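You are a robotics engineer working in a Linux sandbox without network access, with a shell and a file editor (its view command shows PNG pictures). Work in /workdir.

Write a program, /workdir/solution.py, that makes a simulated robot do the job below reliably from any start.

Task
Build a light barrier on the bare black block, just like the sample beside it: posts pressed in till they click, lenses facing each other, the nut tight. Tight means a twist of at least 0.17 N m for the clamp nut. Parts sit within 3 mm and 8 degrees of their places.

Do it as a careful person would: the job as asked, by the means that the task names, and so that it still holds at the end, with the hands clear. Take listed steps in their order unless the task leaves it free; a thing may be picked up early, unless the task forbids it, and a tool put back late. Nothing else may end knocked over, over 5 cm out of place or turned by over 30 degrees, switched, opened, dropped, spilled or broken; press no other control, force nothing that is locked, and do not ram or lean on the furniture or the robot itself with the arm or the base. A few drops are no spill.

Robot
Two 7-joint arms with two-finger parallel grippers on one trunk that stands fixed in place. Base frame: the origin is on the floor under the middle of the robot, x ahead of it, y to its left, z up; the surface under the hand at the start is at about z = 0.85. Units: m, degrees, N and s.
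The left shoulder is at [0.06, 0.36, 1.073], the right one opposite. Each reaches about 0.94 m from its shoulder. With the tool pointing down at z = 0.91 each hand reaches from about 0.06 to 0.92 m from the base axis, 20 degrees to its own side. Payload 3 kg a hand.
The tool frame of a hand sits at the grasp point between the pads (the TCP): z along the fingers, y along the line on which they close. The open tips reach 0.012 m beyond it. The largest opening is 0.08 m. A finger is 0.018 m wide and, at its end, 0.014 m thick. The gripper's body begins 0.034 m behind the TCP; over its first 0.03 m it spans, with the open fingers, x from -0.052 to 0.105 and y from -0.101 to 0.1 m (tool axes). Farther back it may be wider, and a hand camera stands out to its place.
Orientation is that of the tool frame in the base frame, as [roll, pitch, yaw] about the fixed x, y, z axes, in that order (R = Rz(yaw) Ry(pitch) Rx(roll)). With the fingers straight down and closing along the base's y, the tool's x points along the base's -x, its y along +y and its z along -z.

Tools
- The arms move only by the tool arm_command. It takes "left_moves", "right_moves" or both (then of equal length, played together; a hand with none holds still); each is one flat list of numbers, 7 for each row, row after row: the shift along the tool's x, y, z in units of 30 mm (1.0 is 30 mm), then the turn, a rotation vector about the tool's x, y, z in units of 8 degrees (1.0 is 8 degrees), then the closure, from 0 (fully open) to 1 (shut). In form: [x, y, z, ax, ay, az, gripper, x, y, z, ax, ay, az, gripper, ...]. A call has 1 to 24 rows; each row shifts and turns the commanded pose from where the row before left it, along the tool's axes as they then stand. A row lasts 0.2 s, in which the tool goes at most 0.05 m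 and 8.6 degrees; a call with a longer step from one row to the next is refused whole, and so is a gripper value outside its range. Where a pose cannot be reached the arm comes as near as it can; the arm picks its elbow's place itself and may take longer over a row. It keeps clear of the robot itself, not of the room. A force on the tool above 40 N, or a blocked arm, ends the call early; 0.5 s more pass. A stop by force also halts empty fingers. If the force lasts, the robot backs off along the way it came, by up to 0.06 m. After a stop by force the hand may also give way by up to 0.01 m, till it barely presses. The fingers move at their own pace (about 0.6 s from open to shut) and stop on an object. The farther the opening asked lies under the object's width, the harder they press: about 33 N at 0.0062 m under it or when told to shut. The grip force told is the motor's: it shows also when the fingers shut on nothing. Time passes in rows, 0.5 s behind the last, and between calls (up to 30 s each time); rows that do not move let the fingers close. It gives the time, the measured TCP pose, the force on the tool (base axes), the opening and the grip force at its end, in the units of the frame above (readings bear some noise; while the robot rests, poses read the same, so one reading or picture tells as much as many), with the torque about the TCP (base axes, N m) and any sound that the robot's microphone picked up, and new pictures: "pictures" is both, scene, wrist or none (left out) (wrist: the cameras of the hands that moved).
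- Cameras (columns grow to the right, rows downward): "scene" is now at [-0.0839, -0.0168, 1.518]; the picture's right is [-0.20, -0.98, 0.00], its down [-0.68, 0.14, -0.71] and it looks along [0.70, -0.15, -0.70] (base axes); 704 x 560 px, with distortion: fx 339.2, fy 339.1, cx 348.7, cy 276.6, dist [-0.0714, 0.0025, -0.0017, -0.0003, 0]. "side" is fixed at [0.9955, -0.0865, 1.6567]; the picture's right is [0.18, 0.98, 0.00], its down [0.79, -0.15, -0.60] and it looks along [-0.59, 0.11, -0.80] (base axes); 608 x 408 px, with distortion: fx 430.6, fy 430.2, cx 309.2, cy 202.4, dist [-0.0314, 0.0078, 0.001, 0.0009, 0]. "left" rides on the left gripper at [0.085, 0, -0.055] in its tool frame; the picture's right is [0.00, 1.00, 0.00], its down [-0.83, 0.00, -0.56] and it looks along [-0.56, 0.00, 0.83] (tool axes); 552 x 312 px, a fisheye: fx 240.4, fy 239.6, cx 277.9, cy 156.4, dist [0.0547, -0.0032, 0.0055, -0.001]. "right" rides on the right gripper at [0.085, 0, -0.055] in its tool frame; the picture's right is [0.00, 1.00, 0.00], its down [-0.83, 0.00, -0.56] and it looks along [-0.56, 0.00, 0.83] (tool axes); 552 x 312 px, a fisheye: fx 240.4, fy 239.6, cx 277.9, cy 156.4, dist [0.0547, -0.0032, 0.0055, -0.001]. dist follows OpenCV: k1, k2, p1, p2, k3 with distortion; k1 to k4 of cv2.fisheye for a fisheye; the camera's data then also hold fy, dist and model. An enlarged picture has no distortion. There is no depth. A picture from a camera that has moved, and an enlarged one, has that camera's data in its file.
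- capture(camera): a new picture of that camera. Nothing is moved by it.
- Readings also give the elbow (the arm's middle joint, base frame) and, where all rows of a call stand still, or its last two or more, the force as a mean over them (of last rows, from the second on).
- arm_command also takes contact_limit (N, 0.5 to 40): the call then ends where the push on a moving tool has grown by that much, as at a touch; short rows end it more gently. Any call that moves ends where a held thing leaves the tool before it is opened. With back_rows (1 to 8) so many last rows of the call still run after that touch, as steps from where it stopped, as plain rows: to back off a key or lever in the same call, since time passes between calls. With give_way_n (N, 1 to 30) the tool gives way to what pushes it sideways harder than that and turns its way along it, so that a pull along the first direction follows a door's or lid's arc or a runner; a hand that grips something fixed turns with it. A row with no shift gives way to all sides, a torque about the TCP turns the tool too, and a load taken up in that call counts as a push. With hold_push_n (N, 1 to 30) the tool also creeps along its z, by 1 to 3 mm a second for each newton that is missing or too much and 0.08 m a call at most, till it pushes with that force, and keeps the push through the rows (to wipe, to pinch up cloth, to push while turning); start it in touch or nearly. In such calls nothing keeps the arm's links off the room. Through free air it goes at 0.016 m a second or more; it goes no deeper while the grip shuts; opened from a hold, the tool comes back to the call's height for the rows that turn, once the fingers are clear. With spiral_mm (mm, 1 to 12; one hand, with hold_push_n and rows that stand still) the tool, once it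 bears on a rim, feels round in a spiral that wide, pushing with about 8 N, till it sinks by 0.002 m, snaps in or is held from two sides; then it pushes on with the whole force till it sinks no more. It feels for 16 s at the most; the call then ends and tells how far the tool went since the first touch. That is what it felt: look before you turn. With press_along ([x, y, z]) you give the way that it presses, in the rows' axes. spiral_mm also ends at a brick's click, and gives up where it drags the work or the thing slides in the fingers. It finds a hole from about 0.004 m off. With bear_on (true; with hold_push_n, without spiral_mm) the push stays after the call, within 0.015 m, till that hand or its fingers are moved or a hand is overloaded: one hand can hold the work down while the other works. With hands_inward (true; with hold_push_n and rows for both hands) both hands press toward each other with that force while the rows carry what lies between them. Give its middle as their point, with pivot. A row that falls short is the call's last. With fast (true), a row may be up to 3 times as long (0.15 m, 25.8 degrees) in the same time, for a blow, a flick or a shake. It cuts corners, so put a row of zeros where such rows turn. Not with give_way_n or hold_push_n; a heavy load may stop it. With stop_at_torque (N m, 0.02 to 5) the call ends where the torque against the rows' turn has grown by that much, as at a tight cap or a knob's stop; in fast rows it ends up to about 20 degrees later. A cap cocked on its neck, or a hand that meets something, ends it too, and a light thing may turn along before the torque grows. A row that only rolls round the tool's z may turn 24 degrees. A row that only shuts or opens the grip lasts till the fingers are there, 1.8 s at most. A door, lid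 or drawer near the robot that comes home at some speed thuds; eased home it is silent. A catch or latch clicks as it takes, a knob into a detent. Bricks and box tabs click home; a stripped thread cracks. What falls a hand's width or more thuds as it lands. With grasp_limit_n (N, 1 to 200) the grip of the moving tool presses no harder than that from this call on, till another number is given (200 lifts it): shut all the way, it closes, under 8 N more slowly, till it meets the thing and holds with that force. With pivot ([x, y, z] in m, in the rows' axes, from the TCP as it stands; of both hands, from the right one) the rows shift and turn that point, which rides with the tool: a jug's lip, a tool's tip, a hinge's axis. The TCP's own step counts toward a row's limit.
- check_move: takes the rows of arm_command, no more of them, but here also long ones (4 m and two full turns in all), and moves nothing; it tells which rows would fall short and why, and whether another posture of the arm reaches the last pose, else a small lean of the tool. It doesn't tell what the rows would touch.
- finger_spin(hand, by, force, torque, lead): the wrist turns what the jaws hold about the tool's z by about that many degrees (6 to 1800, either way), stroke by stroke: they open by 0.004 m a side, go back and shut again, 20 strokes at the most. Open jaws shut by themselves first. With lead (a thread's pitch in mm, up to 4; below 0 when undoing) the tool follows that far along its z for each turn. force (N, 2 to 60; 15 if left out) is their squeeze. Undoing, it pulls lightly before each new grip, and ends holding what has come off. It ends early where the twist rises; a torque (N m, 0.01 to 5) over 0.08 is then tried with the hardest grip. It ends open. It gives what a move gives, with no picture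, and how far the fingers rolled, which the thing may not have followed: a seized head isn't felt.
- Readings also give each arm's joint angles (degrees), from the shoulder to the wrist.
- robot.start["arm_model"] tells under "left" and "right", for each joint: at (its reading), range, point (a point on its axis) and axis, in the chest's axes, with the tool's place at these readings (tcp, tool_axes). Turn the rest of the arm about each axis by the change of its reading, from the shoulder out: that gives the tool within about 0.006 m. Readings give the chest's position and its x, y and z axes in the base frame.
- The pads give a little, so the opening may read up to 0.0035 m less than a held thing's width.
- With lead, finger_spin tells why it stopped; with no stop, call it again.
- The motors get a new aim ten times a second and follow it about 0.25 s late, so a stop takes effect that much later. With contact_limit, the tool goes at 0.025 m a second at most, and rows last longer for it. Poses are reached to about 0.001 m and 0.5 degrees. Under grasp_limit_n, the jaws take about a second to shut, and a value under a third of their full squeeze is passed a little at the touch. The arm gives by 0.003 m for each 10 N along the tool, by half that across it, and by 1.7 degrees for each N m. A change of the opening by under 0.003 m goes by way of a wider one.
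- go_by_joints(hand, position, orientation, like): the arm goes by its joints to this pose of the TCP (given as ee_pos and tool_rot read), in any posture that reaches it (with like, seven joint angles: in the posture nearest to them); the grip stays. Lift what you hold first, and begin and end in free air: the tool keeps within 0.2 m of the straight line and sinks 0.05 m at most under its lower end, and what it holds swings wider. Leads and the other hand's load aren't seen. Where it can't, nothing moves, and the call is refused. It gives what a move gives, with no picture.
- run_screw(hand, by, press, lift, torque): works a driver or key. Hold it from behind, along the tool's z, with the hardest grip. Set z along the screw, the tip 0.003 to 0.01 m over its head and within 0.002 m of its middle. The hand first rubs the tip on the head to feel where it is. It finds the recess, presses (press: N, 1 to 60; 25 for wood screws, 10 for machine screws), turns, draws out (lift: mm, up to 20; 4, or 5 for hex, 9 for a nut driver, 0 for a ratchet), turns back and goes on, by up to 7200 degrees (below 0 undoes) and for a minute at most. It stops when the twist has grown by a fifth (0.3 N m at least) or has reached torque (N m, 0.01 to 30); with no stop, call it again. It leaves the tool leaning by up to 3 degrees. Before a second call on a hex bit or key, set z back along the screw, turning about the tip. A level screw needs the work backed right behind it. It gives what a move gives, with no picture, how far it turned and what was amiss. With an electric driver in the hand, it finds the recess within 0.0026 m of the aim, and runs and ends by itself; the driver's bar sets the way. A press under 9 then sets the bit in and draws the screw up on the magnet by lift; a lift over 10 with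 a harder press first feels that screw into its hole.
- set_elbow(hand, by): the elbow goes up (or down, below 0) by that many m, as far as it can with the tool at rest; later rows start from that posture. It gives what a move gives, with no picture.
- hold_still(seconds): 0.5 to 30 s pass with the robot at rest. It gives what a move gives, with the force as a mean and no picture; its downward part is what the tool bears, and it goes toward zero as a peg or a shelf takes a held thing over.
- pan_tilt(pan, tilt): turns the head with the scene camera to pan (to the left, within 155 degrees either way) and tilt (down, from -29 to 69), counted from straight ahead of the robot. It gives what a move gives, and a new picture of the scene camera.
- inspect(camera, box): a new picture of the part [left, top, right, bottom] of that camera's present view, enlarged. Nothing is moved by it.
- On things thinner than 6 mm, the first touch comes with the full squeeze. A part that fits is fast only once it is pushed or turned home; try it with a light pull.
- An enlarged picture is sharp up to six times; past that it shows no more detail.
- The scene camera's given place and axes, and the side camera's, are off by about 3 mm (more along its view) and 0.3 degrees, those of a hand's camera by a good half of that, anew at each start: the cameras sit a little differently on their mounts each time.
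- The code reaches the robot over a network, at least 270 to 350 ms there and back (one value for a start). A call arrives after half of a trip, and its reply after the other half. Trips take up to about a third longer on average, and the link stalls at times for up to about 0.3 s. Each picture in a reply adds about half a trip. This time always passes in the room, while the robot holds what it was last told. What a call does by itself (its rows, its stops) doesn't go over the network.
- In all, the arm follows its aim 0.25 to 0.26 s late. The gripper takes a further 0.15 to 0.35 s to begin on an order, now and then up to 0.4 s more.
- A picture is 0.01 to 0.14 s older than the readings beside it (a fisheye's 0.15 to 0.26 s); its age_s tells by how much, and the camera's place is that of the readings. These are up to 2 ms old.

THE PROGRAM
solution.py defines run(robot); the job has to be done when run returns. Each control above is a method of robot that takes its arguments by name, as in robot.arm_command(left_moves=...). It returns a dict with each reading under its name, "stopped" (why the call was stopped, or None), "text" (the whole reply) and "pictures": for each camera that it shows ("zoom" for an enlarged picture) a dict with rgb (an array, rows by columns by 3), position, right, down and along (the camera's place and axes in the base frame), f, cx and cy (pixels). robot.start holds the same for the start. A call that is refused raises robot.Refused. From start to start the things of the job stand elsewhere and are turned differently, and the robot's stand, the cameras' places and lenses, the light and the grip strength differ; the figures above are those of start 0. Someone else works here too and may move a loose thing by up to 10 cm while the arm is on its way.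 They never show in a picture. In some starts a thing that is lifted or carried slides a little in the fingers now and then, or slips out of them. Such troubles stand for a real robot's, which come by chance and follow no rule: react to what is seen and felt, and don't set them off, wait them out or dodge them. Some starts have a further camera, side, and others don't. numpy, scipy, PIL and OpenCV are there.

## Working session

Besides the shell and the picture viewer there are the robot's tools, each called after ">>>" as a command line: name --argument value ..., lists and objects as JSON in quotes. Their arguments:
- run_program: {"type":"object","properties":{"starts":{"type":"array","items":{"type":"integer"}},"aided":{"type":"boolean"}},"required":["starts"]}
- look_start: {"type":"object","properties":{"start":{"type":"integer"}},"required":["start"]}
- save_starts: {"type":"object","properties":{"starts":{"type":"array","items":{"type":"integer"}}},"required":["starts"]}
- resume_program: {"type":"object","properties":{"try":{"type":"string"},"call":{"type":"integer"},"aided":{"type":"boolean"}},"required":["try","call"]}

Start 0 reads:
t: 0.0
left_ee_pos: [0.6262, 0.2673, 1.1782]
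left_tool_rot: [180.0, 0.0, -179.9]
left_ft_force: [-0.2, 0.4, -1.0]
left_wrist_torque: [0.0, -0.01, 0.02]
left_grip_width: 0.0799
left_grasp_force: 0.0
left_joint angles: [5.1, 1.9, 4.3, 100.3, -0.1, 77.7, 9.5]
left_elbow: [0.1516, 0.3458, 1.3846]
right_ee_pos: [0.5862, -0.3002, 1.1169]
right_tool_rot: [180.0, 0.0, -179.9]
right_ft_force: [-0.3, -0.3, -0.3]
right_wrist_torque: [-0.03, 0.01, -0.05]
right_grip_width: 0.0801
right_grasp_force: 0.1
right_joint angles: [5.1, -4.9, 1.3, 117.4, 0.1, 67.5, 6.3]
right_elbow: [0.113, -0.3564, 1.3966]
chest position: [0.0, 0.0, 1.0731]
chest axes: [[1.0, 0.0004, 0.0], [-0.0004, 1.0, 0.0], [0.0, 0.0, 1.0]]
head pan, tilt: [-11.8, 44.4]
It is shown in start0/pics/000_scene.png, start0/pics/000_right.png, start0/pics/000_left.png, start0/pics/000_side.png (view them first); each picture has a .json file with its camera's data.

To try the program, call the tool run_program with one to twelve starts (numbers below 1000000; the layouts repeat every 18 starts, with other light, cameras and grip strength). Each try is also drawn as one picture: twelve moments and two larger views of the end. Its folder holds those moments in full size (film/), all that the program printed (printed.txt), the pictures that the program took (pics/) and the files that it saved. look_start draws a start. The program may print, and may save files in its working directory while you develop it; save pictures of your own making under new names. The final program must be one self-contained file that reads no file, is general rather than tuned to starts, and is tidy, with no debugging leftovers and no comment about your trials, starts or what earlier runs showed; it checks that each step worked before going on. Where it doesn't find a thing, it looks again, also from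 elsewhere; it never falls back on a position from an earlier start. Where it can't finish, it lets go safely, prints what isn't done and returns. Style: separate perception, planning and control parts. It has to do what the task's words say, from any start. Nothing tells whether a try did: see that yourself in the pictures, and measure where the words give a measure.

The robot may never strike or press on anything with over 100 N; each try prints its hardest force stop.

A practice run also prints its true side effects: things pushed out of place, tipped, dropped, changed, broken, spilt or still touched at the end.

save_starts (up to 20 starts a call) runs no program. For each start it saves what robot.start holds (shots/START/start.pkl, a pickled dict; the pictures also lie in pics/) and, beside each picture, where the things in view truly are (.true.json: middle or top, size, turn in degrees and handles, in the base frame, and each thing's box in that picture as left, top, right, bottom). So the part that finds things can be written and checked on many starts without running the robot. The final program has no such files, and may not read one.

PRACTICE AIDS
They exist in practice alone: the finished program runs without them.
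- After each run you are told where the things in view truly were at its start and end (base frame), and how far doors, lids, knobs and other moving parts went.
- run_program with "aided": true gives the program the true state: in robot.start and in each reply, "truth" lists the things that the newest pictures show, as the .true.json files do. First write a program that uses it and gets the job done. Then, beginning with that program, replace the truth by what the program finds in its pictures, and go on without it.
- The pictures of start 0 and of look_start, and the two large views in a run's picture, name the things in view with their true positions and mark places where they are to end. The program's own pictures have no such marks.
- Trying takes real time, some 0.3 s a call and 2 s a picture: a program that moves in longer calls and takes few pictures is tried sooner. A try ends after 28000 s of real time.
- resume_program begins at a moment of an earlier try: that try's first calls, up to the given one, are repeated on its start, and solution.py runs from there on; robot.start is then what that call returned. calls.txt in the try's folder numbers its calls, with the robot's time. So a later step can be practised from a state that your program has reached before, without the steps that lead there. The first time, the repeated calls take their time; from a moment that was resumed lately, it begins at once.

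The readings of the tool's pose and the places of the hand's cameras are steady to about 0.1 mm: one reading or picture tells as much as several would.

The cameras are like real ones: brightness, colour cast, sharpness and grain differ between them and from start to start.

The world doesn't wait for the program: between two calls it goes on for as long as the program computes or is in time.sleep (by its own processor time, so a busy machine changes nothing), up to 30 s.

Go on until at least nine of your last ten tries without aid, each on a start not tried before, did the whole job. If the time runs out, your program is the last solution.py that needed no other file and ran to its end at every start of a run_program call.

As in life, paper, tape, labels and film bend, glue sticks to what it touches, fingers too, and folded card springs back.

```bash
cd /workdir; ls -laR . | head -50; cat start0/pics/*.json
```

```text
.:
total 16
drwxr-xr-x  4 agent agent 4096 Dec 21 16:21 .
drwxr-xr-x 22 root  root  4096 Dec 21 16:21 ..
drwxr-xr-x  2 agent agent 4096 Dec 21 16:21 pics
drwxr-xr-x  3 agent agent 4096 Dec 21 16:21 start0

./pics:
total 8
drwxr-xr-x 2 agent agent 4096 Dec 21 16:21 .
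drwxr-xr-x 4 agent agent 4096 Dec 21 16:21 ..

./start0:
total 12
drwxr-xr-x 3 agent agent 4096 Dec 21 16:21 .
drwxr-xr-x 4 agent agent 4096 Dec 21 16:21 ..
drwxr-xr-x 2 agent agent 4096 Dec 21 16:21 pics

./start0/pics:
total 1660
drwxr-xr-x 2 agent agent   4096 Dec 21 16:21 .
drwxr-xr-x 3 agent agent   4096 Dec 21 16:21 ..
-rw-r--r-- 1 agent agent    269 Jan  1  1970 000_left.json
-rw-r--r-- 1 agent agent 338955 Jan  1  1970 000_left.png
-rw-r--r-- 1 agent agent    269 Jan  1  1970 000_right.json
-rw-r--r-- 1 agent agent 319336 Jan  1  1970 000_right.png
-rw-r--r-- 1 agent agent    279 Jan  1  1970 000_scene.json
-rw-r--r-- 1 agent agent 593258 Jan  1  1970 000_scene.png
-rw-r--r-- 1 agent agent    275 Jan  1  1970 000_side.json
-rw-r--r-- 1 agent agent 419406 Jan  1  1970 000_side.png
{"position": [0.5416, 0.2657, 1.2329], "right": [-0.0003, 1.0, 0.0005], "down": [0.8267, -0.0, 0.5626], "along": [0.5626, 0.0007, -0.8267], "f": 240.4, "cx": 277.9, "cy": 156.4, "fy": 239.6, "dist": [0.0547, -0.0032, 0.0055, -0.001], "model": "fisheye", "age_s": 0.188}{"position": [0.5008, -0.3005, 1.1724], "right": [0.0, 1.0, 0.0005], "down": [0.8267, -0.0002, 0.5626], "along": [0.5626, 0.0004, -0.8267], "f": 240.4, "cx": 277.9, "cy": 156.4, "fy": 239.6, "dist": [0.0547, -0.0032, 0.0055, -0.001], "model": "fisheye", "age_s": 0.183}{"position": [-0.0839, -0.0168, 1.518], "right": [-0.2037, -0.979, 0.0], "down": [-0.6846, 0.1424, -0.7149], "along": [0.6999, -0.1456, -0.6993], "f": 339.2, "cx": 348.7, "cy": 276.6, "fy": 339.1, "dist": [-0.0714, 0.0025, -0.0017, -0.0003, 0], "model": "radial", "age_s": 0.047}{"position": [0.9955, -0.0865, 1.6567], "right": [0.1829, 0.9831, 0.0], "down": [0.7869, -0.1464, -0.5995], "along": [-0.5894, 0.1096, -0.8004], "f": 430.6, "cx": 309.2, "cy": 202.4, "fy":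 430.2, "dist": [-0.0314, 0.0078, 0.001, 0.0009, 0], "model": "radial", "age_s": 0.056}
```

View /workdir/start0/pics/000_scene.png

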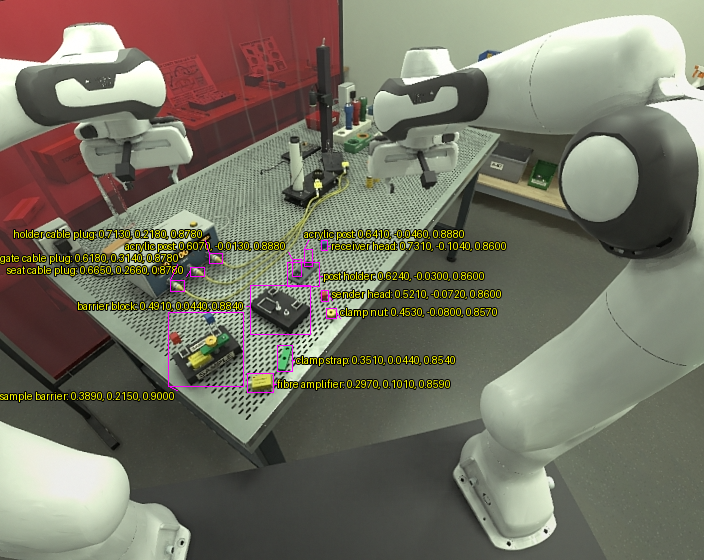

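View /workdir/start0/pics/000_right.png

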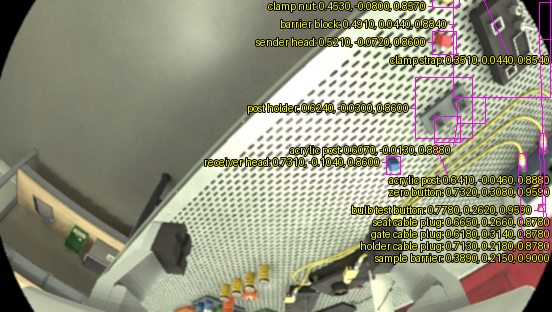

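View /workdir/start0/pics/000_left.png

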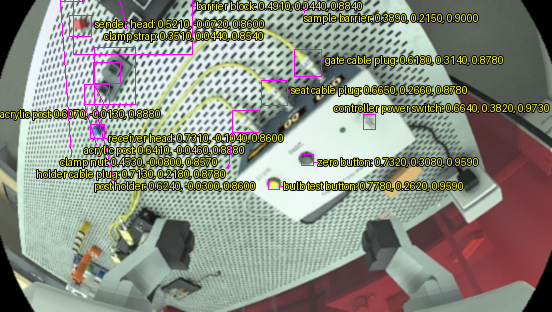

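View /workdir/start0/pics/000_side.png

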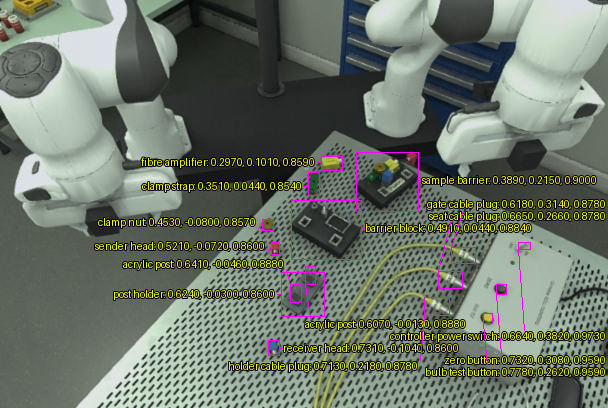

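>>> save_starts --starts '[0,1,2,3,4,5,6,7,8,9,10,11,12,13,14,15,16,17]'

```text
shots/0: start.pkl, pics/000_scene.true.json, pics/000_right.true.json, pics/000_left.true.json, pics/000_side.true.json
shots/1: start.pkl, pics/000_scene.true.json, pics/000_right.true.json, pics/000_left.true.json, pics/000_side.true.json
shots/2: start.pkl, pics/000_scene.true.json, pics/000_right.true.json, pics/000_left.true.json, pics/000_side.true.json
shots/3: start.pkl, pics/000_scene.true.json, pics/000_right.true.json, pics/000_left.true.json, pics/000_side.true.json
shots/4: start.pkl, pics/000_scene.true.json, pics/000_right.true.json, pics/000_left.true.json, pics/000_side.true.json
shots/5: start.pkl, pics/000_scene.true.json, pics/000_right.true.json, pics/000_left.true.json, pics/000_side.true.json
shots/6: start.pkl, pics/000_scene.true.json, pics/000_right.true.json, pics/000_left.true.json, pics/000_side.true.json
shots/7: start.pkl, pics/000_scene.true.json, pics/000_right.true.json, pics/000_left.true.json, pics/000_side.true.json
shots/8: start.pkl, pics/000_scene.true.json, pics/000_right.true.json, pics/000_left.true.json, pics/000_side.true.json
shots/9: start.pkl, pics/000_scene.true.json, pics/000_right.true.json, pics/000_left.true.json, pics/000_side.true.json
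shots/10: start.pkl, pics/000_scene.true.json, pics/000_right.true.json, pics/000_left.true.json, pics/000_side.true.json
shots/11: start.pkl, pics/000_scene.true.json, pics/000_right.true.json, pics/000_left.true.json, pics/000_side.true.json
shots/12: start.pkl, pics/000_scene.true.json, pics/000_right.true.json, pics/000_left.true.json, pics/000_side.true.json
shots/13: start.pkl, pics/000_scene.true.json, pics/000_right.true.json, pics/000_left.true.json, pics/000_side.true.json
shots/14: start.pkl, pics/000_scene.true.json, pics/000_right.true.json, pics/000_left.true.json, pics/000_side.true.json
shots/15: start.pkl, pics/000_scene.true.json, pics/000_right.true.json, pics/000_left.true.json, pics/000_side.true.json
shots/16: start.pkl, pics/000_scene.true.json, pics/000_right.true.json, pics/000_left.true.json, pics/000_side.true.json
shots/17: start.pkl, pics/000_scene.true.json, pics/000_right.true.json, pics/000_left.true.json, pics/000_side.true.json
```

```bash
cd /workdir; nproc; free -g; python3 -V; python3 -c "import cv2, scipy, numpy; print(cv2.__version__, scipy.__version__, numpy.__version__)"; pip list 2>/dev/null | head -50
```

```text
2
               total        used        free      shared  buff/cache   available
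Mem:               3           0           3           0           0           3
Swap:              0           0           0
Python 3.13.15
4.12.0 1.16.1 2.3.5
```

```bash
cd /workdir; ls -R shots/0 shots/1; cat shots/0/pics/000_scene.true.json; echo; python3 -c "
import pickle
d=pickle.load(open('shots/0/start.pkl','rb'))
for k,v in d.items():
    if k=='pictures':
        for c,p in v.items(): print(c,{a:(b.shape if a=='rgb' else b) for a,b in p.items()})
    else: print(k,v)
"
```

```text
shots/0:
pics
start.pkl

shots/0/pics:
000_left.json
000_left.png
000_left.true.json
000_right.json
000_right.png
000_right.true.json
000_scene.json
000_scene.png
000_scene.true.json
000_side.json
000_side.png
000_side.true.json

shots/1:
pics
start.pkl

shots/1/pics:
000_left.json
000_left.png
000_left.true.json
000_right.json
000_right.png
000_right.true.json
000_scene.json
000_scene.png
000_scene.true.json
000_side.json
000_side.png
000_side.true.json
{"time_s": 0.0, "things": [{"name": "barrier block", "centre": [0.491, 0.044, 0.884], "size": [0.13, 0.08, 0.068], "yaw": -136.0, "tilt": 0, "foot_top_z": [0.85, 0.918], "box": [250, 285, 310, 334]}, {"name": "sender head", "centre": [0.521, -0.072, 0.86], "size": [0.023, 0.016, 0.02], "yaw": -3.0, "tilt": 0, "foot_top_z": [0.85, 0.87], "box": [321, 290, 328, 301]}, {"name": "receiver head", "centre": [0.731, -0.104, 0.86], "size": [0.023, 0.016, 0.02], "yaw": 8.0, "tilt": 0, "foot_top_z": [0.85, 0.87], "box": [321, 240, 327, 250]}, {"name": "fibre amplifier", "centre": [0.297, 0.101, 0.859], "size": [0.049, 0.027, 0.018], "yaw": -91.0, "tilt": 0, "foot_top_z": [0.85, 0.868], "box": [247, 373, 273, 392]}, {"name": "clamp strap", "centre": [0.351, 0.044, 0.854], "size": [0.063, 0.018, 0.009], "yaw": -20.0, "tilt": 0, "foot_top_z":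 [0.85, 0.859], "box": [277, 345, 292, 371]}, {"name": "acrylic post", "centre": [0.607, -0.013, 0.888], "size": [0.012, 0.016, 0.061], "yaw": -45.0, "tilt": 0, "foot_top_z": [0.858, 0.919], "box": [292, 259, 301, 276]}, {"name": "acrylic post", "centre": [0.641, -0.046, 0.888], "size": [0.012, 0.016, 0.061], "yaw": -45.0, "tilt": 0, "foot_top_z": [0.858, 0.919], "box": [304, 249, 312, 266]}, {"name": "clamp nut", "centre": [0.453, -0.08, 0.857], "size": [0.024, 0.024, 0.015], "yaw": -53.0, "tilt": 0, "foot_top_z": [0.85, 0.865], "box": [326, 308, 336, 318]}, {"name": "controller power switch", "centre": [0.664, 0.382, 0.973], "handles": [[0.665, 0.383, 0.978]], "moves": "turns", "axis": [-0.71, 0.71, 0.0], "pivot": [0.661, 0.379, 0.96], "now": 18.0, "shut_open": [-18.0, 18.0]}, {"name": "zero button", "centre": [0.732, 0.308, 0.959], "handles": [[0.732, 0.308, 0.962]], "moves": "slides", "axis": [0.0, 0.0, -1.0], "now": -0.0, "shut_open": [0.0, 0.003]}, {"name": "bulb test button", "centre": [0.778, 0.262, 0.959], "handles": [[0.778, 0.262, 0.962]], "moves": "slides", "axis": [0.0, 0.0, -1.0], "now": -0.0, "shut_open": [0.0, 0.003]}, {"name": "seat cable plug", "centre": [0.665, 0.266, 0.878], "size": [0.016, 0.016, 0.054], "yaw": -45.0, "tilt": 90, "foot_top_z": [0.87, 0.886], "box": [190, 267, 204, 276]}, {"name": "gate cable plug", "centre": [0.618, 0.314, 0.878], "size": [0.016, 0.016, 0.054], "yaw": -45.0, "tilt": 90, "foot_top_z": [0.87, 0.886], "box": [170, 280, 184, 291]}, {"name": "holder cable plug", "centre": [0.713, 0.218, 0.878], "size": [0.016, 0.016, 0.054], "yaw": -45.0, "tilt": 90, "foot_top_z": [0.87, 0.886], "box": [209, 253, 222, 263]}, {"name": "post holder", "centre": [0.624, -0.03, 0.86], "size": [0.09, 0.044, 0.02], "yaw": -45.0, "tilt": 0, "foot_top_z":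 [0.85, 0.87], "box": [287, 262, 319, 286]}, {"name": "sample barrier", "centre": [0.389, 0.215, 0.9], "size": [0.13, 0.08, 0.1], "yaw": -58.0, "tilt": 0, "foot_top_z": [0.85, 0.95], "box": [168, 312, 243, 386]}]}
stopped None
text t: 0.0
left_ee_pos: [0.6262, 0.2673, 1.1782]
left_tool_rot: [180.0, 0.0, -179.9]
left_ft_force: [-0.2, 0.4, -1.0]
left_wrist_torque: [0.0, -0.01, 0.02]
left_grip_width: 0.0799
left_grasp_force: 0.0
left_joint angles: [5.1, 1.9, 4.3, 100.3, -0.1, 77.7, 9.5]
left_elbow: [0.1516, 0.3458, 1.3846]
right_ee_pos: [0.5862, -0.3002, 1.1169]
right_tool_rot: [180.0, 0.0, -179.9]
right_ft_force: [-0.3, -0.3, -0.3]
right_wrist_torque: [-0.03, 0.01, -0.05]
right_grip_width: 0.0801
right_grasp_force: 0.1
right_joint angles: [5.1, -4.9, 1.3, 117.4, 0.1, 67.5, 6.3]
right_elbow: [0.113, -0.3564, 1.3966]
chest position: [0.0, 0.0, 1.0731]
chest axes: [[1.0, 0.0004, 0.0], [-0.0004, 1.0, 0.0], [0.0, 0.0, 1.0]]
head pan, tilt: [-11.8, 44.4]
t 0.0
left_ee_pos [0.6262, 0.2673, 1.1782]
left_tool_rot [180.0, 0.0, -179.9]
left_ft_force [-0.2, 0.4, -1.0]
left_wrist_torque [0.0, -0.01, 0.02]
left_grip_width 0.0799
left_grasp_force 0.0
left_joint angles [5.1, 1.9, 4.3, 100.3, -0.1, 77.7, 9.5]
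left_elbow [0.1516, 0.3458, 1.3846]
right_ee_pos [0.5862, -0.3002, 1.1169]
right_tool_rot [180.0, 0.0, -179.9]
right_ft_force [-0.3, -0.3, -0.3]
right_wrist_torque [-0.03, 0.01, -0.05]
right_grip_width 0.0801
right_grasp_force 0.1
right_joint angles [5.1, -4.9, 1.3, 117.4, 0.1, 67.5, 6.3]
right_elbow [0.113, -0.3564, 1.3966]
chest position [0.0, 0.0, 1.0731]
chest axes [[1.0, 0.0004, 0.0], [-0.0004, 1.0, 0.0], [0.0, 0.0, 1.0]]
head pan, tilt [-11.8, 44.4]
scene {'position': array([-0.0839, -0.0168,  1.518 ]), 'right': array([-0.2037, -0.979 ,  0.    ]), 'down': array([-0.6846,  0.1424, -0.7149]), 'along': array([ 0.6999, -0.1456, -0.6993]), 'f': 339.2, 'cx': 348.7, 'cy': 276.6, 'fy': 339.1, 'dist': array([-0.0714,  0.0025, -0.0017, -0.0003,  0.    ]), 'model': 'radial', 'age_s': 0.047, 'rgb': (560, 704, 3)}
right {'position': array([ 0.5008, -0.3005,  1.1724]), 'right': array([0.e+00, 1.e+00, 5.e-04]), 'down': array([ 8.267e-01, -2.000e-04,  5.626e-01]), 'along': array([ 5.626e-01,  4.000e-04, -8.267e-01]), 'f': 240.4, 'cx': 277.9, 'cy': 156.4, 'fy': 239.6, 'dist': array([ 0.0547, -0.0032,  0.0055, -0.001 ]), 'model': 'fisheye', 'age_s': 0.183, 'rgb': (312, 552, 3)}
left {'position': array([0.5416, 0.2657, 1.2329]), 'right': array([-3.e-04,  1.e+00,  5.e-04]), 'down': array([ 0.8267, -0.    ,  0.5626]), 'along': array([ 5.626e-01,  7.000e-04, -8.267e-01]), 'f': 240.4, 'cx': 277.9, 'cy': 156.4, 'fy': 239.6, 'dist': array([ 0.0547, -0.0032,  0.0055, -0.001 ]), 'model': 'fisheye', 'age_s': 0.188, 'rgb': (312, 552, 3)}
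side {'position': array([ 0.9955, -0.0865,  1.6567]), 'right': array([0.1829, 0.9831, 0.    ]), 'down': array([ 0.7869, -0.1464, -0.5995]), 'along': array([-0.5894,  0.1096, -0.8004]), 'f': 430.6, 'cx': 309.2, 'cy': 202.4, 'fy': 430.2, 'dist': array([-0.0314,  0.0078,  0.001 ,  0.0009,  0.    ]), 'model': 'radial', 'age_s': 0.056, 'rgb': (408, 608, 3)}
arm_model {'left': {'at': [5.1, 1.93, 4.31, 100.34, -0.15, 77.74, 9.46], 'range': [[-164.0, 164.0], [-99.0, 99.0], [-164.0, 164.0], [6.0, 174.0], [-164.0, 164.0], [-33.0, 179.0], [-209.0, 119.0]], 'point': [[0.06, 0.36, 0.0], [0.06, 0.36, 0.0], [0.0706, 0.3591, 0.3158], [0.1519, 0.3456, 0.3131], [0.5394, 0.2814, 0.3121], [0.5394, 0.2814, 0.3121], [0.6262, 0.267, 0.2051]], 'axis': [[0.0, 0.0, -1.0], [0.0888, 0.996, 0.0], [-0.0335, 0.003, -0.9994], [0.1633, 0.9866, -0.0025], [-0.964, 0.1601, 0.2124], [0.1639, 0.9865, 0.0], [0.0001, 0.0, 1.0]], 'slides': [False, False, False, False, False, False, False], 'tcp': [0.6262, 0.267, 0.1051], 'tool_axes': [[-1.0, -0.0005, 0.0001], [-0.0005, 1.0, 0.0], [-0.0001, 0.0, -1.0]]}, 'right': {'at': [5.15, -4.92, 1.28, 117.43, 0.12, 67.49, 6.34], 'range': [[-164.0, 164.0], [-99.0, 99.0], [-164.0, 164.0], [6.0, 174.0], [-164.0, 164.0], [-33.0, 179.0], [-209.0, 119.0]], 'point': [[0.06, -0.36, 0.0], [0.06, -0.36, 0.0], [0.033, -0.3624, 0.3148], [0.1147, -0.3532, 0.3219], [0.4986, -0.3102, 0.2511], [0.4986, -0.3102, 0.2511], [0.5861, -0.3004, 0.1441]], 'axis': [[0.0, 0.0, 1.0], [-0.0897, 0.996, 0.0], [-0.0855, -0.0077, 0.9963], [-0.1118, 0.9937, -0.0019], [0.9181, 0.1025, -0.3829], [-0.111, 0.9938, 0.0], [0.0, 0.0, -1.0]], 'slides': [False, False, False, False, False, False, False], 'tcp': [0.5861, -0.3004, 0.0441], 'tool_axes': [[-1.0, -0.0005, 0.0], [-0.0005, 1.0, 0.0], [0.0, 0.0, -1.0]]}}
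```

```bash
cd /workdir; python3 -c "
import json,pickle,os
for s in range(18):
    d=pickle.load(open(f'shots/{s}/start.pkl','rb'))
    print('---',s,list(d['pictures']),d['left_ee_pos'],d['right_ee_pos'],d['head pan, tilt'], d['pictures']['scene']['position'],d['chest position'])
    seen={}
    for c in d['pictures']:
        t=json.load(open(f'shots/{s}/pics/000_{c}.true.json'))
        for th in t['things']:
            seen[(th['name'],tuple(th['centre']))]=th
    for (n,c),th in seen.items():
        if 'plug' in n or 'button' in n or 'switch' in n: continue
        print('  ',n,c,th.get('size'),th.get('yaw'),th.get('tilt'))
"
python3 -c "
from PIL import Image
ims=[Image.open(f'/workdir/shots/{s}/pics/000_scene.png') for s in range(18)]
for k in range(3):
    W=Image.new('RGB',(704*3,560*2))
    for i in range(6):
        W.paste(ims[k*6+i],((i%3)*704,(i//3)*560))
    W.save(f'/workdir/pics/m{k}.png')
"
```

```text
--- 0 ['scene', 'right', 'left', 'side'] [0.6262, 0.2673, 1.1782] [0.5862, -0.3002, 1.1169] [-11.8, 44.4] [-0.0839 -0.0168  1.518 ] [0.0, 0.0, 1.0731]
   barrier block (0.491, 0.044, 0.884) [0.13, 0.08, 0.068] -136.0 0
   sender head (0.521, -0.072, 0.86) [0.023, 0.016, 0.02] -3.0 0
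   receiver head (0.731, -0.104, 0.86) [0.023, 0.016, 0.02] 8.0 0
   fibre amplifier (0.297, 0.101, 0.859) [0.049, 0.027, 0.018] -91.0 0
   clamp strap (0.351, 0.044, 0.854) [0.063, 0.018, 0.009] -20.0 0
   acrylic post (0.607, -0.013, 0.888) [0.012, 0.016, 0.061] -45.0 0
   acrylic post (0.641, -0.046, 0.888) [0.012, 0.016, 0.061] -45.0 0
   clamp nut (0.453, -0.08, 0.857) [0.024, 0.024, 0.015] -53.0 0
   post holder (0.624, -0.03, 0.86) [0.09, 0.044, 0.02] -45.0 0
   sample barrier (0.389, 0.215, 0.9) [0.13, 0.08, 0.1] -58.0 0
--- 1 ['scene', 'right', 'left', 'side'] [0.6264, 0.2602, 1.1055] [0.6245, -0.2689, 1.1277] [4.4, 46.1] [-0.0838  0.0061  1.5155] [-0.0001, 0.0, 1.0729]
   barrier block (0.512, 0.095, 0.884) [0.13, 0.08, 0.068] -46.0 0
   sender head (0.372, 0.059, 0.86) [0.023, 0.016, 0.02] -31.0 0
   receiver head (0.617, 0.017, 0.86) [0.023, 0.016, 0.02] 53.0 0
   fibre amplifier (0.391, 0.144, 0.859) [0.049, 0.027, 0.018] -169.0 0
   clamp strap (0.683, -0.108, 0.854) [0.063, 0.018, 0.009] 94.0 0
   acrylic post (0.694, 0.039, 0.888) [0.012, 0.016, 0.061] -28.0 0
   acrylic post (0.737, 0.016, 0.888) [0.012, 0.016, 0.061] -28.0 0
   clamp nut (0.572, -0.034, 0.857) [0.024, 0.024, 0.015] -136.0 0
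   sample barrier (0.457, 0.263, 0.9) [0.13, 0.08, 0.1] -22.0 0
   post holder (0.715, 0.028, 0.86) [0.09, 0.044, 0.02] -28.0 0
--- 2 ['scene', 'right', 'left', 'side'] [0.5022, 0.3275, 1.1176] [0.5114, -0.0934, 1.135] [1.9, 50.6] [-0.0876  0.0026  1.5093] [-0.0001, -0.0001, 1.073]
   barrier block (0.496, 0.136, 0.884) [0.13, 0.08, 0.068] -50.0 0
   sender head (0.403, -0.027, 0.86) [0.023, 0.016, 0.02] -175.0 0
   receiver head (0.441, 0.078, 0.86) [0.023, 0.016, 0.02] -106.0 0
   fibre amplifier (0.302, 0.062, 0.859) [0.049, 0.027, 0.018] 132.0 0
   clamp strap (0.471, -0.04, 0.854) [0.063, 0.018, 0.009] -140.0 0
   acrylic post (0.618, 0.068, 0.888) [0.012, 0.016, 0.061] -50.0 0
   acrylic post (0.648, 0.031, 0.888) [0.012, 0.016, 0.061] -50.0 0
   clamp nut (0.541, 0.028, 0.857) [0.024, 0.024, 0.015] -124.0 0
   sample barrier (0.363, 0.234, 0.9) [0.13, 0.08, 0.1] -21.0 0
   post holder (0.633, 0.05, 0.86) [0.09, 0.044, 0.02] -50.0 0
--- 3 ['scene', 'right', 'left', 'side'] [0.6141, 0.3085, 1.1538] [0.5804, -0.2558, 1.176] [-15.8, 55.9] [-0.0955 -0.0194  1.5025] [-0.0, -0.0, 1.073]
   barrier block (0.565, 0.08, 0.884) [0.13, 0.08, 0.068] 149.0 0
   sender head (0.731, -0.115, 0.86) [0.023, 0.016, 0.02] -90.0 0
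   receiver head (0.667, -0.194, 0.86) [0.023, 0.016, 0.02] 42.0 0
   fibre amplifier (0.562, -0.153, 0.859) [0.049, 0.027, 0.018] 110.0 0
   clamp strap (0.395, 0.031, 0.854) [0.063, 0.018, 0.009] 17.0 0
   acrylic post (0.601, -0.043, 0.888) [0.012, 0.016, 0.061] -46.0 0
   acrylic post (0.634, -0.077, 0.888) [0.012, 0.016, 0.061] -46.0 0
   clamp nut (0.514, -0.014, 0.857) [0.024, 0.024, 0.015] -82.0 0
   sample barrier (0.461, 0.205, 0.9) [0.13, 0.08, 0.1] -53.0 0
   post holder (0.617, -0.06, 0.86) [0.09, 0.044, 0.02] -46.0 0
--- 4 ['scene', 'right', 'left', 'side'] [0.6534, 0.2354, 1.1791] [0.4622, -0.2621, 1.1525] [1.9, 43.2] [-0.0813  0.0027  1.5196] [-0.0002, 0.0002, 1.0729]
   barrier block (0.629, 0.042, 0.884) [0.13, 0.08, 0.068] -43.0 0
   sender head (0.669, -0.109, 0.86) [0.023, 0.016, 0.02] 103.0 0
   receiver head (0.633, -0.071, 0.86) [0.023, 0.016, 0.02] -102.0 0
   fibre amplifier (0.554, -0.023, 0.859) [0.049, 0.027, 0.018] -58.0 0
   clamp strap (0.777, -0.146, 0.854) [0.063, 0.018, 0.009] 134.0 0
   acrylic post (0.761, -0.062, 0.888) [0.012, 0.016, 0.061] -45.0 0
   acrylic post (0.795, -0.096, 0.888) [0.012, 0.016, 0.061] -45.0 0
   clamp nut (0.492, -0.037, 0.857) [0.024, 0.024, 0.015] -17.0 0
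   sample barrier (0.477, 0.125, 0.9) [0.13, 0.08, 0.1] -38.0 0
--- 5 ['scene', 'right', 'left', 'side'] [0.5459, 0.4204, 1.1829] [0.5245, -0.0929, 1.117] [14.8, 49.3] [-0.0889  0.0199  1.5111] [0.0, 0.0, 1.0731]
   barrier block (0.535, 0.15, 0.884) [0.13, 0.08, 0.068] -52.0 0
   sender head (0.407, 0.031, 0.86) [0.023, 0.016, 0.02] -29.0 0
   receiver head (0.437, 0.074, 0.86) [0.023, 0.016, 0.02] -18.0 0
   fibre amplifier (0.324, 0.134, 0.859) [0.049, 0.027, 0.018] -58.0 0
   clamp strap (0.294, 0.185, 0.854) [0.063, 0.018, 0.009] 36.0 0
   acrylic post (0.652, 0.049, 0.888) [0.012, 0.016, 0.061] -21.0 0
   acrylic post (0.696, 0.032, 0.888) [0.012, 0.016, 0.061] -21.0 0
   clamp nut (0.489, -0.018, 0.857) [0.024, 0.024, 0.015] -177.0 0
   post holder (0.674, 0.041, 0.86) [0.09, 0.044, 0.02] -21.0 0
   sample barrier (0.394, 0.26, 0.9) [0.13, 0.08, 0.1] -37.0 0
--- 6 ['scene', 'right', 'left', 'side'] [0.6335, 0.171, 1.1946] [0.4869, -0.1943, 1.1847] [3.0, 43.8] [-0.0818  0.0043  1.5188] [0.0, 0.0001, 1.0731]
   barrier block (0.677, 0.075, 0.884) [0.13, 0.08, 0.068] -54.0 0
   sender head (0.701, -0.082, 0.86) [0.023, 0.016, 0.02] -69.0 0
   receiver head (0.851, -0.073, 0.86) [0.023, 0.016, 0.02] 9.0 0
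   fibre amplifier (0.485, -0.001, 0.859) [0.049, 0.027, 0.018] 111.0 0
   clamp strap (0.659, -0.143, 0.854) [0.063, 0.018, 0.009] 164.0 0
   acrylic post (0.735, -0.038, 0.888) [0.012, 0.016, 0.061] -48.0 0
   acrylic post (0.767, -0.074, 0.888) [0.012, 0.016, 0.061] -48.0 0
   clamp nut (0.629, -0.03, 0.857) [0.024, 0.024, 0.015] 173.0 0
   sample barrier (0.551, 0.049, 0.9) [0.13, 0.08, 0.1] -45.0 0
   post holder (0.751, -0.056, 0.86) [0.09, 0.044, 0.02] -48.0 0
--- 7 ['scene', 'right', 'left', 'side'] [0.4828, 0.2444, 1.1463] [0.6171, -0.2929, 1.1969] [-2.2, 41.8] [-0.0804 -0.0032  1.5216] [-0.0001, 0.0001, 1.0731]
   barrier block (0.703, 0.102, 0.884) [0.13, 0.08, 0.068] -49.0 0
   sender head (0.855, -0.048, 0.86) [0.023, 0.016, 0.02] -126.0 0
   receiver head (0.801, -0.157, 0.86) [0.023, 0.016, 0.02] -99.0 0
   fibre amplifier (0.581, -0.073, 0.859) [0.049, 0.027, 0.018] 169.0 0
   clamp strap (0.533, 0.027, 0.854) [0.063, 0.018, 0.009] -154.0 0
   acrylic post (0.692, -0.094, 0.888) [0.012, 0.016, 0.061] -15.0 0
   acrylic post (0.739, -0.106, 0.888) [0.012, 0.016, 0.061] -15.0 0
   clamp nut (0.644, 0.033, 0.857) [0.024, 0.024, 0.015] 144.0 0
   sample barrier (0.522, 0.193, 0.9) [0.13, 0.08, 0.1] -22.0 0
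   post holder (0.715, -0.1, 0.86) [0.09, 0.044, 0.02] -15.0 0
--- 8 ['scene', 'right', 'left', 'side'] [0.4676, 0.2735, 1.1748] [0.5528, -0.0982, 1.1183] [4.5, 47.9] [-0.0854  0.0062  1.513 ] [0.0, -0.0, 1.0731]
   barrier block (0.54, 0.165, 0.884) [0.13, 0.08, 0.068] -57.0 0
   sender head (0.384, 0.101, 0.86) [0.023, 0.016, 0.02] 102.0 0
   receiver head (0.416, 0.133, 0.86) [0.023, 0.016, 0.02] -172.0 0
   fibre amplifier (0.497, -0.006, 0.859) [0.049, 0.027, 0.018] 94.0 0
   clamp strap (0.658, -0.027, 0.854) [0.063, 0.018, 0.009] -140.0 0
   acrylic post (0.61, 0.067, 0.888) [0.012, 0.016, 0.061] -50.0 0
   acrylic post (0.641, 0.03, 0.888) [0.012, 0.016, 0.061] -50.0 0
   clamp nut (0.455, 0.099, 0.857) [0.024, 0.024, 0.015] -164.0 0
   post holder (0.626, 0.048, 0.86) [0.09, 0.044, 0.02] -50.0 0
   sample barrier (0.344, 0.218, 0.9) [0.13, 0.08, 0.1] -36.0 0
--- 9 ['scene', 'right', 'left', 'side'] [0.5748, 0.3882, 1.1299] [0.4989, -0.2072, 1.1282] [3.4, 46.7] [-0.0843  0.0047  1.5147] [-0.0, -0.0001, 1.0731]
   barrier block (0.664, 0.133, 0.884) [0.13, 0.08, 0.068] -45.0 0
   sender head (0.629, 0.003, 0.86) [0.023, 0.016, 0.02] -44.0 0
   receiver head (0.509, 0.102, 0.86) [0.023, 0.016, 0.02] -103.0 0
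   fibre amplifier (0.513, 0.176, 0.859) [0.049, 0.027, 0.018] -70.0 0
   clamp strap (0.723, -0.05, 0.854) [0.063, 0.018, 0.009] -39.0 0
   acrylic post (0.738, 0.03, 0.888) [0.012, 0.016, 0.061] -13.0 0
   acrylic post (0.785, 0.019, 0.888) [0.012, 0.016, 0.061] -13.0 0
   clamp nut (0.574, 0.05, 0.857) [0.024, 0.024, 0.015] -50.0 0
   sample barrier (0.565, 0.281, 0.9) [0.13, 0.08, 0.1] -35.0 0
   post holder (0.761, 0.024, 0.86) [0.09, 0.044, 0.02] -13.0 0
--- 10 ['scene', 'right', 'left', 'side'] [0.6193, 0.2465, 1.1072] [0.5074, -0.1468, 1.1225] [0.3, 44.1] [-8.2000e-02  4.0000e-04  1.5184e+00] [0.0, 0.0001, 1.0729]
   barrier block (0.573, 0.123, 0.884) [0.13, 0.08, 0.068] -137.0 0
   sender head (0.805, -0.103, 0.86) [0.023, 0.016, 0.02] 84.0 0
   receiver head (0.623, -0.068, 0.86) [0.023, 0.016, 0.02] -100.0 0
   fibre amplifier (0.519, -0.058, 0.859) [0.049, 0.027, 0.018] 51.0 0
   clamp strap (0.609, 0.006, 0.854) [0.063, 0.018, 0.009] 119.0 0
   acrylic post (0.738, 0.014, 0.888) [0.012, 0.016, 0.061] -84.0 0
   acrylic post (0.743, -0.034, 0.888) [0.012, 0.016, 0.061] -84.0 0
   clamp nut (0.479, 0.037, 0.857) [0.024, 0.024, 0.015] -29.0 0
   sample barrier (0.463, 0.217, 0.9) [0.13, 0.08, 0.1] -37.0 0
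   post holder (0.741, -0.01, 0.86) [0.09, 0.044, 0.02] -84.0 0
--- 11 ['scene', 'right', 'left', 'side'] [0.5908, 0.3286, 1.1713] [0.5682, -0.2306, 1.2029] [1.7, 50.9] [-0.0878  0.0022  1.5089] [-0.0, -0.0001, 1.073]
   barrier block (0.534, 0.114, 0.884) [0.13, 0.08, 0.068] 139.0 0
   sender head (0.601, 0.025, 0.86) [0.023, 0.016, 0.02] 69.0 0
   receiver head (0.504, -0.159, 0.86) [0.023, 0.016, 0.02] -92.0 0
   fibre amplifier (0.385, 0.073, 0.859) [0.049, 0.027, 0.018] 153.0 0
   clamp strap (0.282, 0.067, 0.854) [0.063, 0.018, 0.009] -24.0 0
   acrylic post (0.622, -0.063, 0.888) [0.012, 0.016, 0.061] -50.0 0
   acrylic post (0.653, -0.1, 0.888) [0.012, 0.016, 0.061] -50.0 0
   clamp nut (0.526, -0.041, 0.857) [0.024, 0.024, 0.015] -52.0 0
   sample barrier (0.42, 0.239, 0.9) [0.13, 0.08, 0.1] -35.0 0
   post holder (0.637, -0.081, 0.86) [0.09, 0.044, 0.02] -50.0 0
--- 12 ['scene', 'right', 'left', 'side'] [0.5497, 0.3258, 1.196] [0.5701, -0.1215, 1.1632] [9.0, 46.6] [-0.085   0.0126  1.5148] [0.0001, -0.0, 1.0732]
   barrier block (0.56, 0.132, 0.884) [0.13, 0.08, 0.068] -52.0 0
   sender head (0.535, -0.03, 0.86) [0.023, 0.016, 0.02] -67.0 0
   receiver head (0.412, 0.201, 0.86) [0.023, 0.016, 0.02] -161.0 0
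   fibre amplifier (0.429, 0.108, 0.859) [0.049, 0.027, 0.018] -128.0 0
   clamp strap (0.463, 0.038, 0.854) [0.063, 0.018, 0.009] 148.0 0
   acrylic post (0.608, -0.002, 0.888) [0.012, 0.016, 0.061] -9.0 0
   acrylic post (0.655, -0.009, 0.888) [0.012, 0.016, 0.061] -9.0 0
   clamp nut (0.496, 0.073, 0.857) [0.024, 0.024, 0.015] 78.0 0
   post holder (0.631, -0.006, 0.86) [0.09, 0.044, 0.02] -9.0 0
   sample barrier (0.47, 0.264, 0.9) [0.13, 0.08, 0.1] -46.0 0
--- 13 ['scene', 'right', 'left', 'side'] [0.57, 0.2984, 1.1658] [0.4793, -0.2478, 1.103] [0.0, 50.3] [-0.0872  0.      1.5097] [0.0002, -0.0001, 1.0729]
   barrier block (0.55, 0.09, 0.884) [0.13, 0.08, 0.068] -31.0 0
   sender head (0.433, 0.07, 0.86) [0.023, 0.016, 0.02] 167.0 0
   receiver head (0.506, -0.133, 0.86) [0.023, 0.016, 0.02] 156.0 0
   fibre amplifier (0.388, -0.028, 0.859) [0.049, 0.027, 0.018] -119.0 0
   clamp strap (0.312, 0.096, 0.854) [0.063, 0.018, 0.009] 46.0 0
   acrylic post (0.546, -0.062, 0.888) [0.012, 0.016, 0.061] -68.0 0
   acrylic post (0.563, -0.106, 0.888) [0.012, 0.016, 0.061] -68.0 0
   clamp nut (0.602, -0.014, 0.857) [0.024, 0.024, 0.015] -116.0 0
   post holder (0.554, -0.084, 0.86) [0.09, 0.044, 0.02] -68.0 0
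   sample barrier (0.384, 0.191, 0.9) [0.13, 0.08, 0.1] -33.0 0
--- 14 ['scene', 'right', 'left', 'side'] [0.5037, 0.3074, 1.1045] [0.6147, -0.267, 1.1486] [5.2, 45.5] [-0.0834  0.0074  1.5163] [0.0001, -0.0001, 1.0731]
   barrier block (0.607, 0.11, 0.884) [0.13, 0.08, 0.068] -51.0 0
   sender head (0.504, 0.025, 0.86) [0.023, 0.016, 0.02] -150.0 0
   receiver head (0.398, 0.122, 0.86) [0.023, 0.016, 0.02] -71.0 0
   fibre amplifier (0.418, 0.06, 0.859) [0.049, 0.027, 0.018] 169.0 0
   clamp strap (0.589, -0.087, 0.854) [0.063, 0.018, 0.009] 10.0 0
   acrylic post (0.719, 0.035, 0.888) [0.012, 0.016, 0.061] -69.0 0
   acrylic post (0.737, -0.01, 0.888) [0.012, 0.016, 0.061] -69.0 0
   clamp nut (0.538, 0.07, 0.857) [0.024, 0.024, 0.015] -62.0 0
   sample barrier (0.475, 0.215, 0.9) [0.13, 0.08, 0.1] -14.0 0
   post holder (0.728, 0.013, 0.86) [0.09, 0.044, 0.02] -69.0 0
--- 15 ['scene', 'right', 'left', 'side'] [0.5102, 0.3717, 1.108] [0.6063, -0.0929, 1.1494] [18.7, 48.1] [-0.0895  0.0252  1.5128] [0.0001, 0.0001, 1.0732]
   barrier block (0.51, 0.142, 0.884) [0.13, 0.08, 0.068] -38.0 0
   sender head (0.359, 0.062, 0.86) [0.023, 0.016, 0.02] 125.0 0
   receiver head (0.591, 0.031, 0.86) [0.023, 0.016, 0.02] -168.0 0
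   fibre amplifier (0.38, 0.003, 0.859) [0.049, 0.027, 0.018] 108.0 0
   clamp strap (0.426, 0.078, 0.854) [0.063, 0.018, 0.009] -9.0 0
   acrylic post (0.474, 0.025, 0.888) [0.012, 0.016, 0.061] -37.0 0
   acrylic post (0.513, -0.004, 0.888) [0.012, 0.016, 0.061] -37.0 0
   clamp nut (0.453, -0.053, 0.857) [0.024, 0.024, 0.015] 74.0 0
   sample barrier (0.341, 0.221, 0.9) [0.13, 0.08, 0.1] -57.0 0
   post holder (0.493, 0.01, 0.86) [0.09, 0.044, 0.02] -37.0 0
--- 16 ['scene', 'right', 'left', 'side'] [0.5748, 0.1351, 1.1711] [0.4536, -0.2898, 1.1162] [-10.0, 45.0] [-0.084  -0.0142  1.5171] [0.0, 0.0001, 1.073]
   barrier block (0.563, -0.03, 0.884) [0.13, 0.08, 0.068] -146.0 0
   sender head (0.443, -0.083, 0.86) [0.023, 0.016, 0.02] 180.0 0
   receiver head (0.552, -0.16, 0.86) [0.023, 0.016, 0.02] -110.0 0
   fibre amplifier (0.436, -0.012, 0.859) [0.049, 0.027, 0.018] 141.0 0
   clamp strap (0.596, -0.241, 0.854) [0.063, 0.018, 0.009] 120.0 0
   acrylic post (0.7, -0.063, 0.888) [0.012, 0.016, 0.061] -52.0 0
   acrylic post (0.73, -0.101, 0.888) [0.012, 0.016, 0.061] -52.0 0
   clamp nut (0.631, -0.15, 0.857) [0.024, 0.024, 0.015] -18.0 0
   sample barrier (0.459, 0.104, 0.9) [0.13, 0.08, 0.1] -58.0 0
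   post holder (0.715, -0.082, 0.86) [0.09, 0.044, 0.02] -52.0 0
--- 17 ['scene', 'right', 'left', 'side'] [0.6427, 0.261, 1.1914] [0.6274, -0.274, 1.1033] [-2.5, 42.5] [-0.0808 -0.0037  1.5206] [0.0001, 0.0, 1.0731]
   barrier block (0.663, 0.084, 0.884) [0.13, 0.08, 0.068] -39.0 0
   sender head (0.57, 0.068, 0.86) [0.023, 0.016, 0.02] -51.0 0
   receiver head (0.707, -0.092, 0.86) [0.023, 0.016, 0.02] 23.0 0
   fibre amplifier (0.488, 0.062, 0.859) [0.049, 0.027, 0.018] 21.0 0
   clamp strap (0.6, -0.079, 0.854) [0.063, 0.018, 0.009] 137.0 0
   acrylic post (0.751, -0.057, 0.888) [0.012, 0.016, 0.061] -44.0 0
   acrylic post (0.786, -0.091, 0.888) [0.012, 0.016, 0.061] -44.0 0
   clamp nut (0.744, 0.011, 0.857) [0.024, 0.024, 0.015] 91.0 0
   sample barrier (0.572, 0.213, 0.9) [0.13, 0.08, 0.1] -41.0 0
   post holder (0.768, -0.074, 0.86) [0.09, 0.044, 0.02] -44.0 0
```

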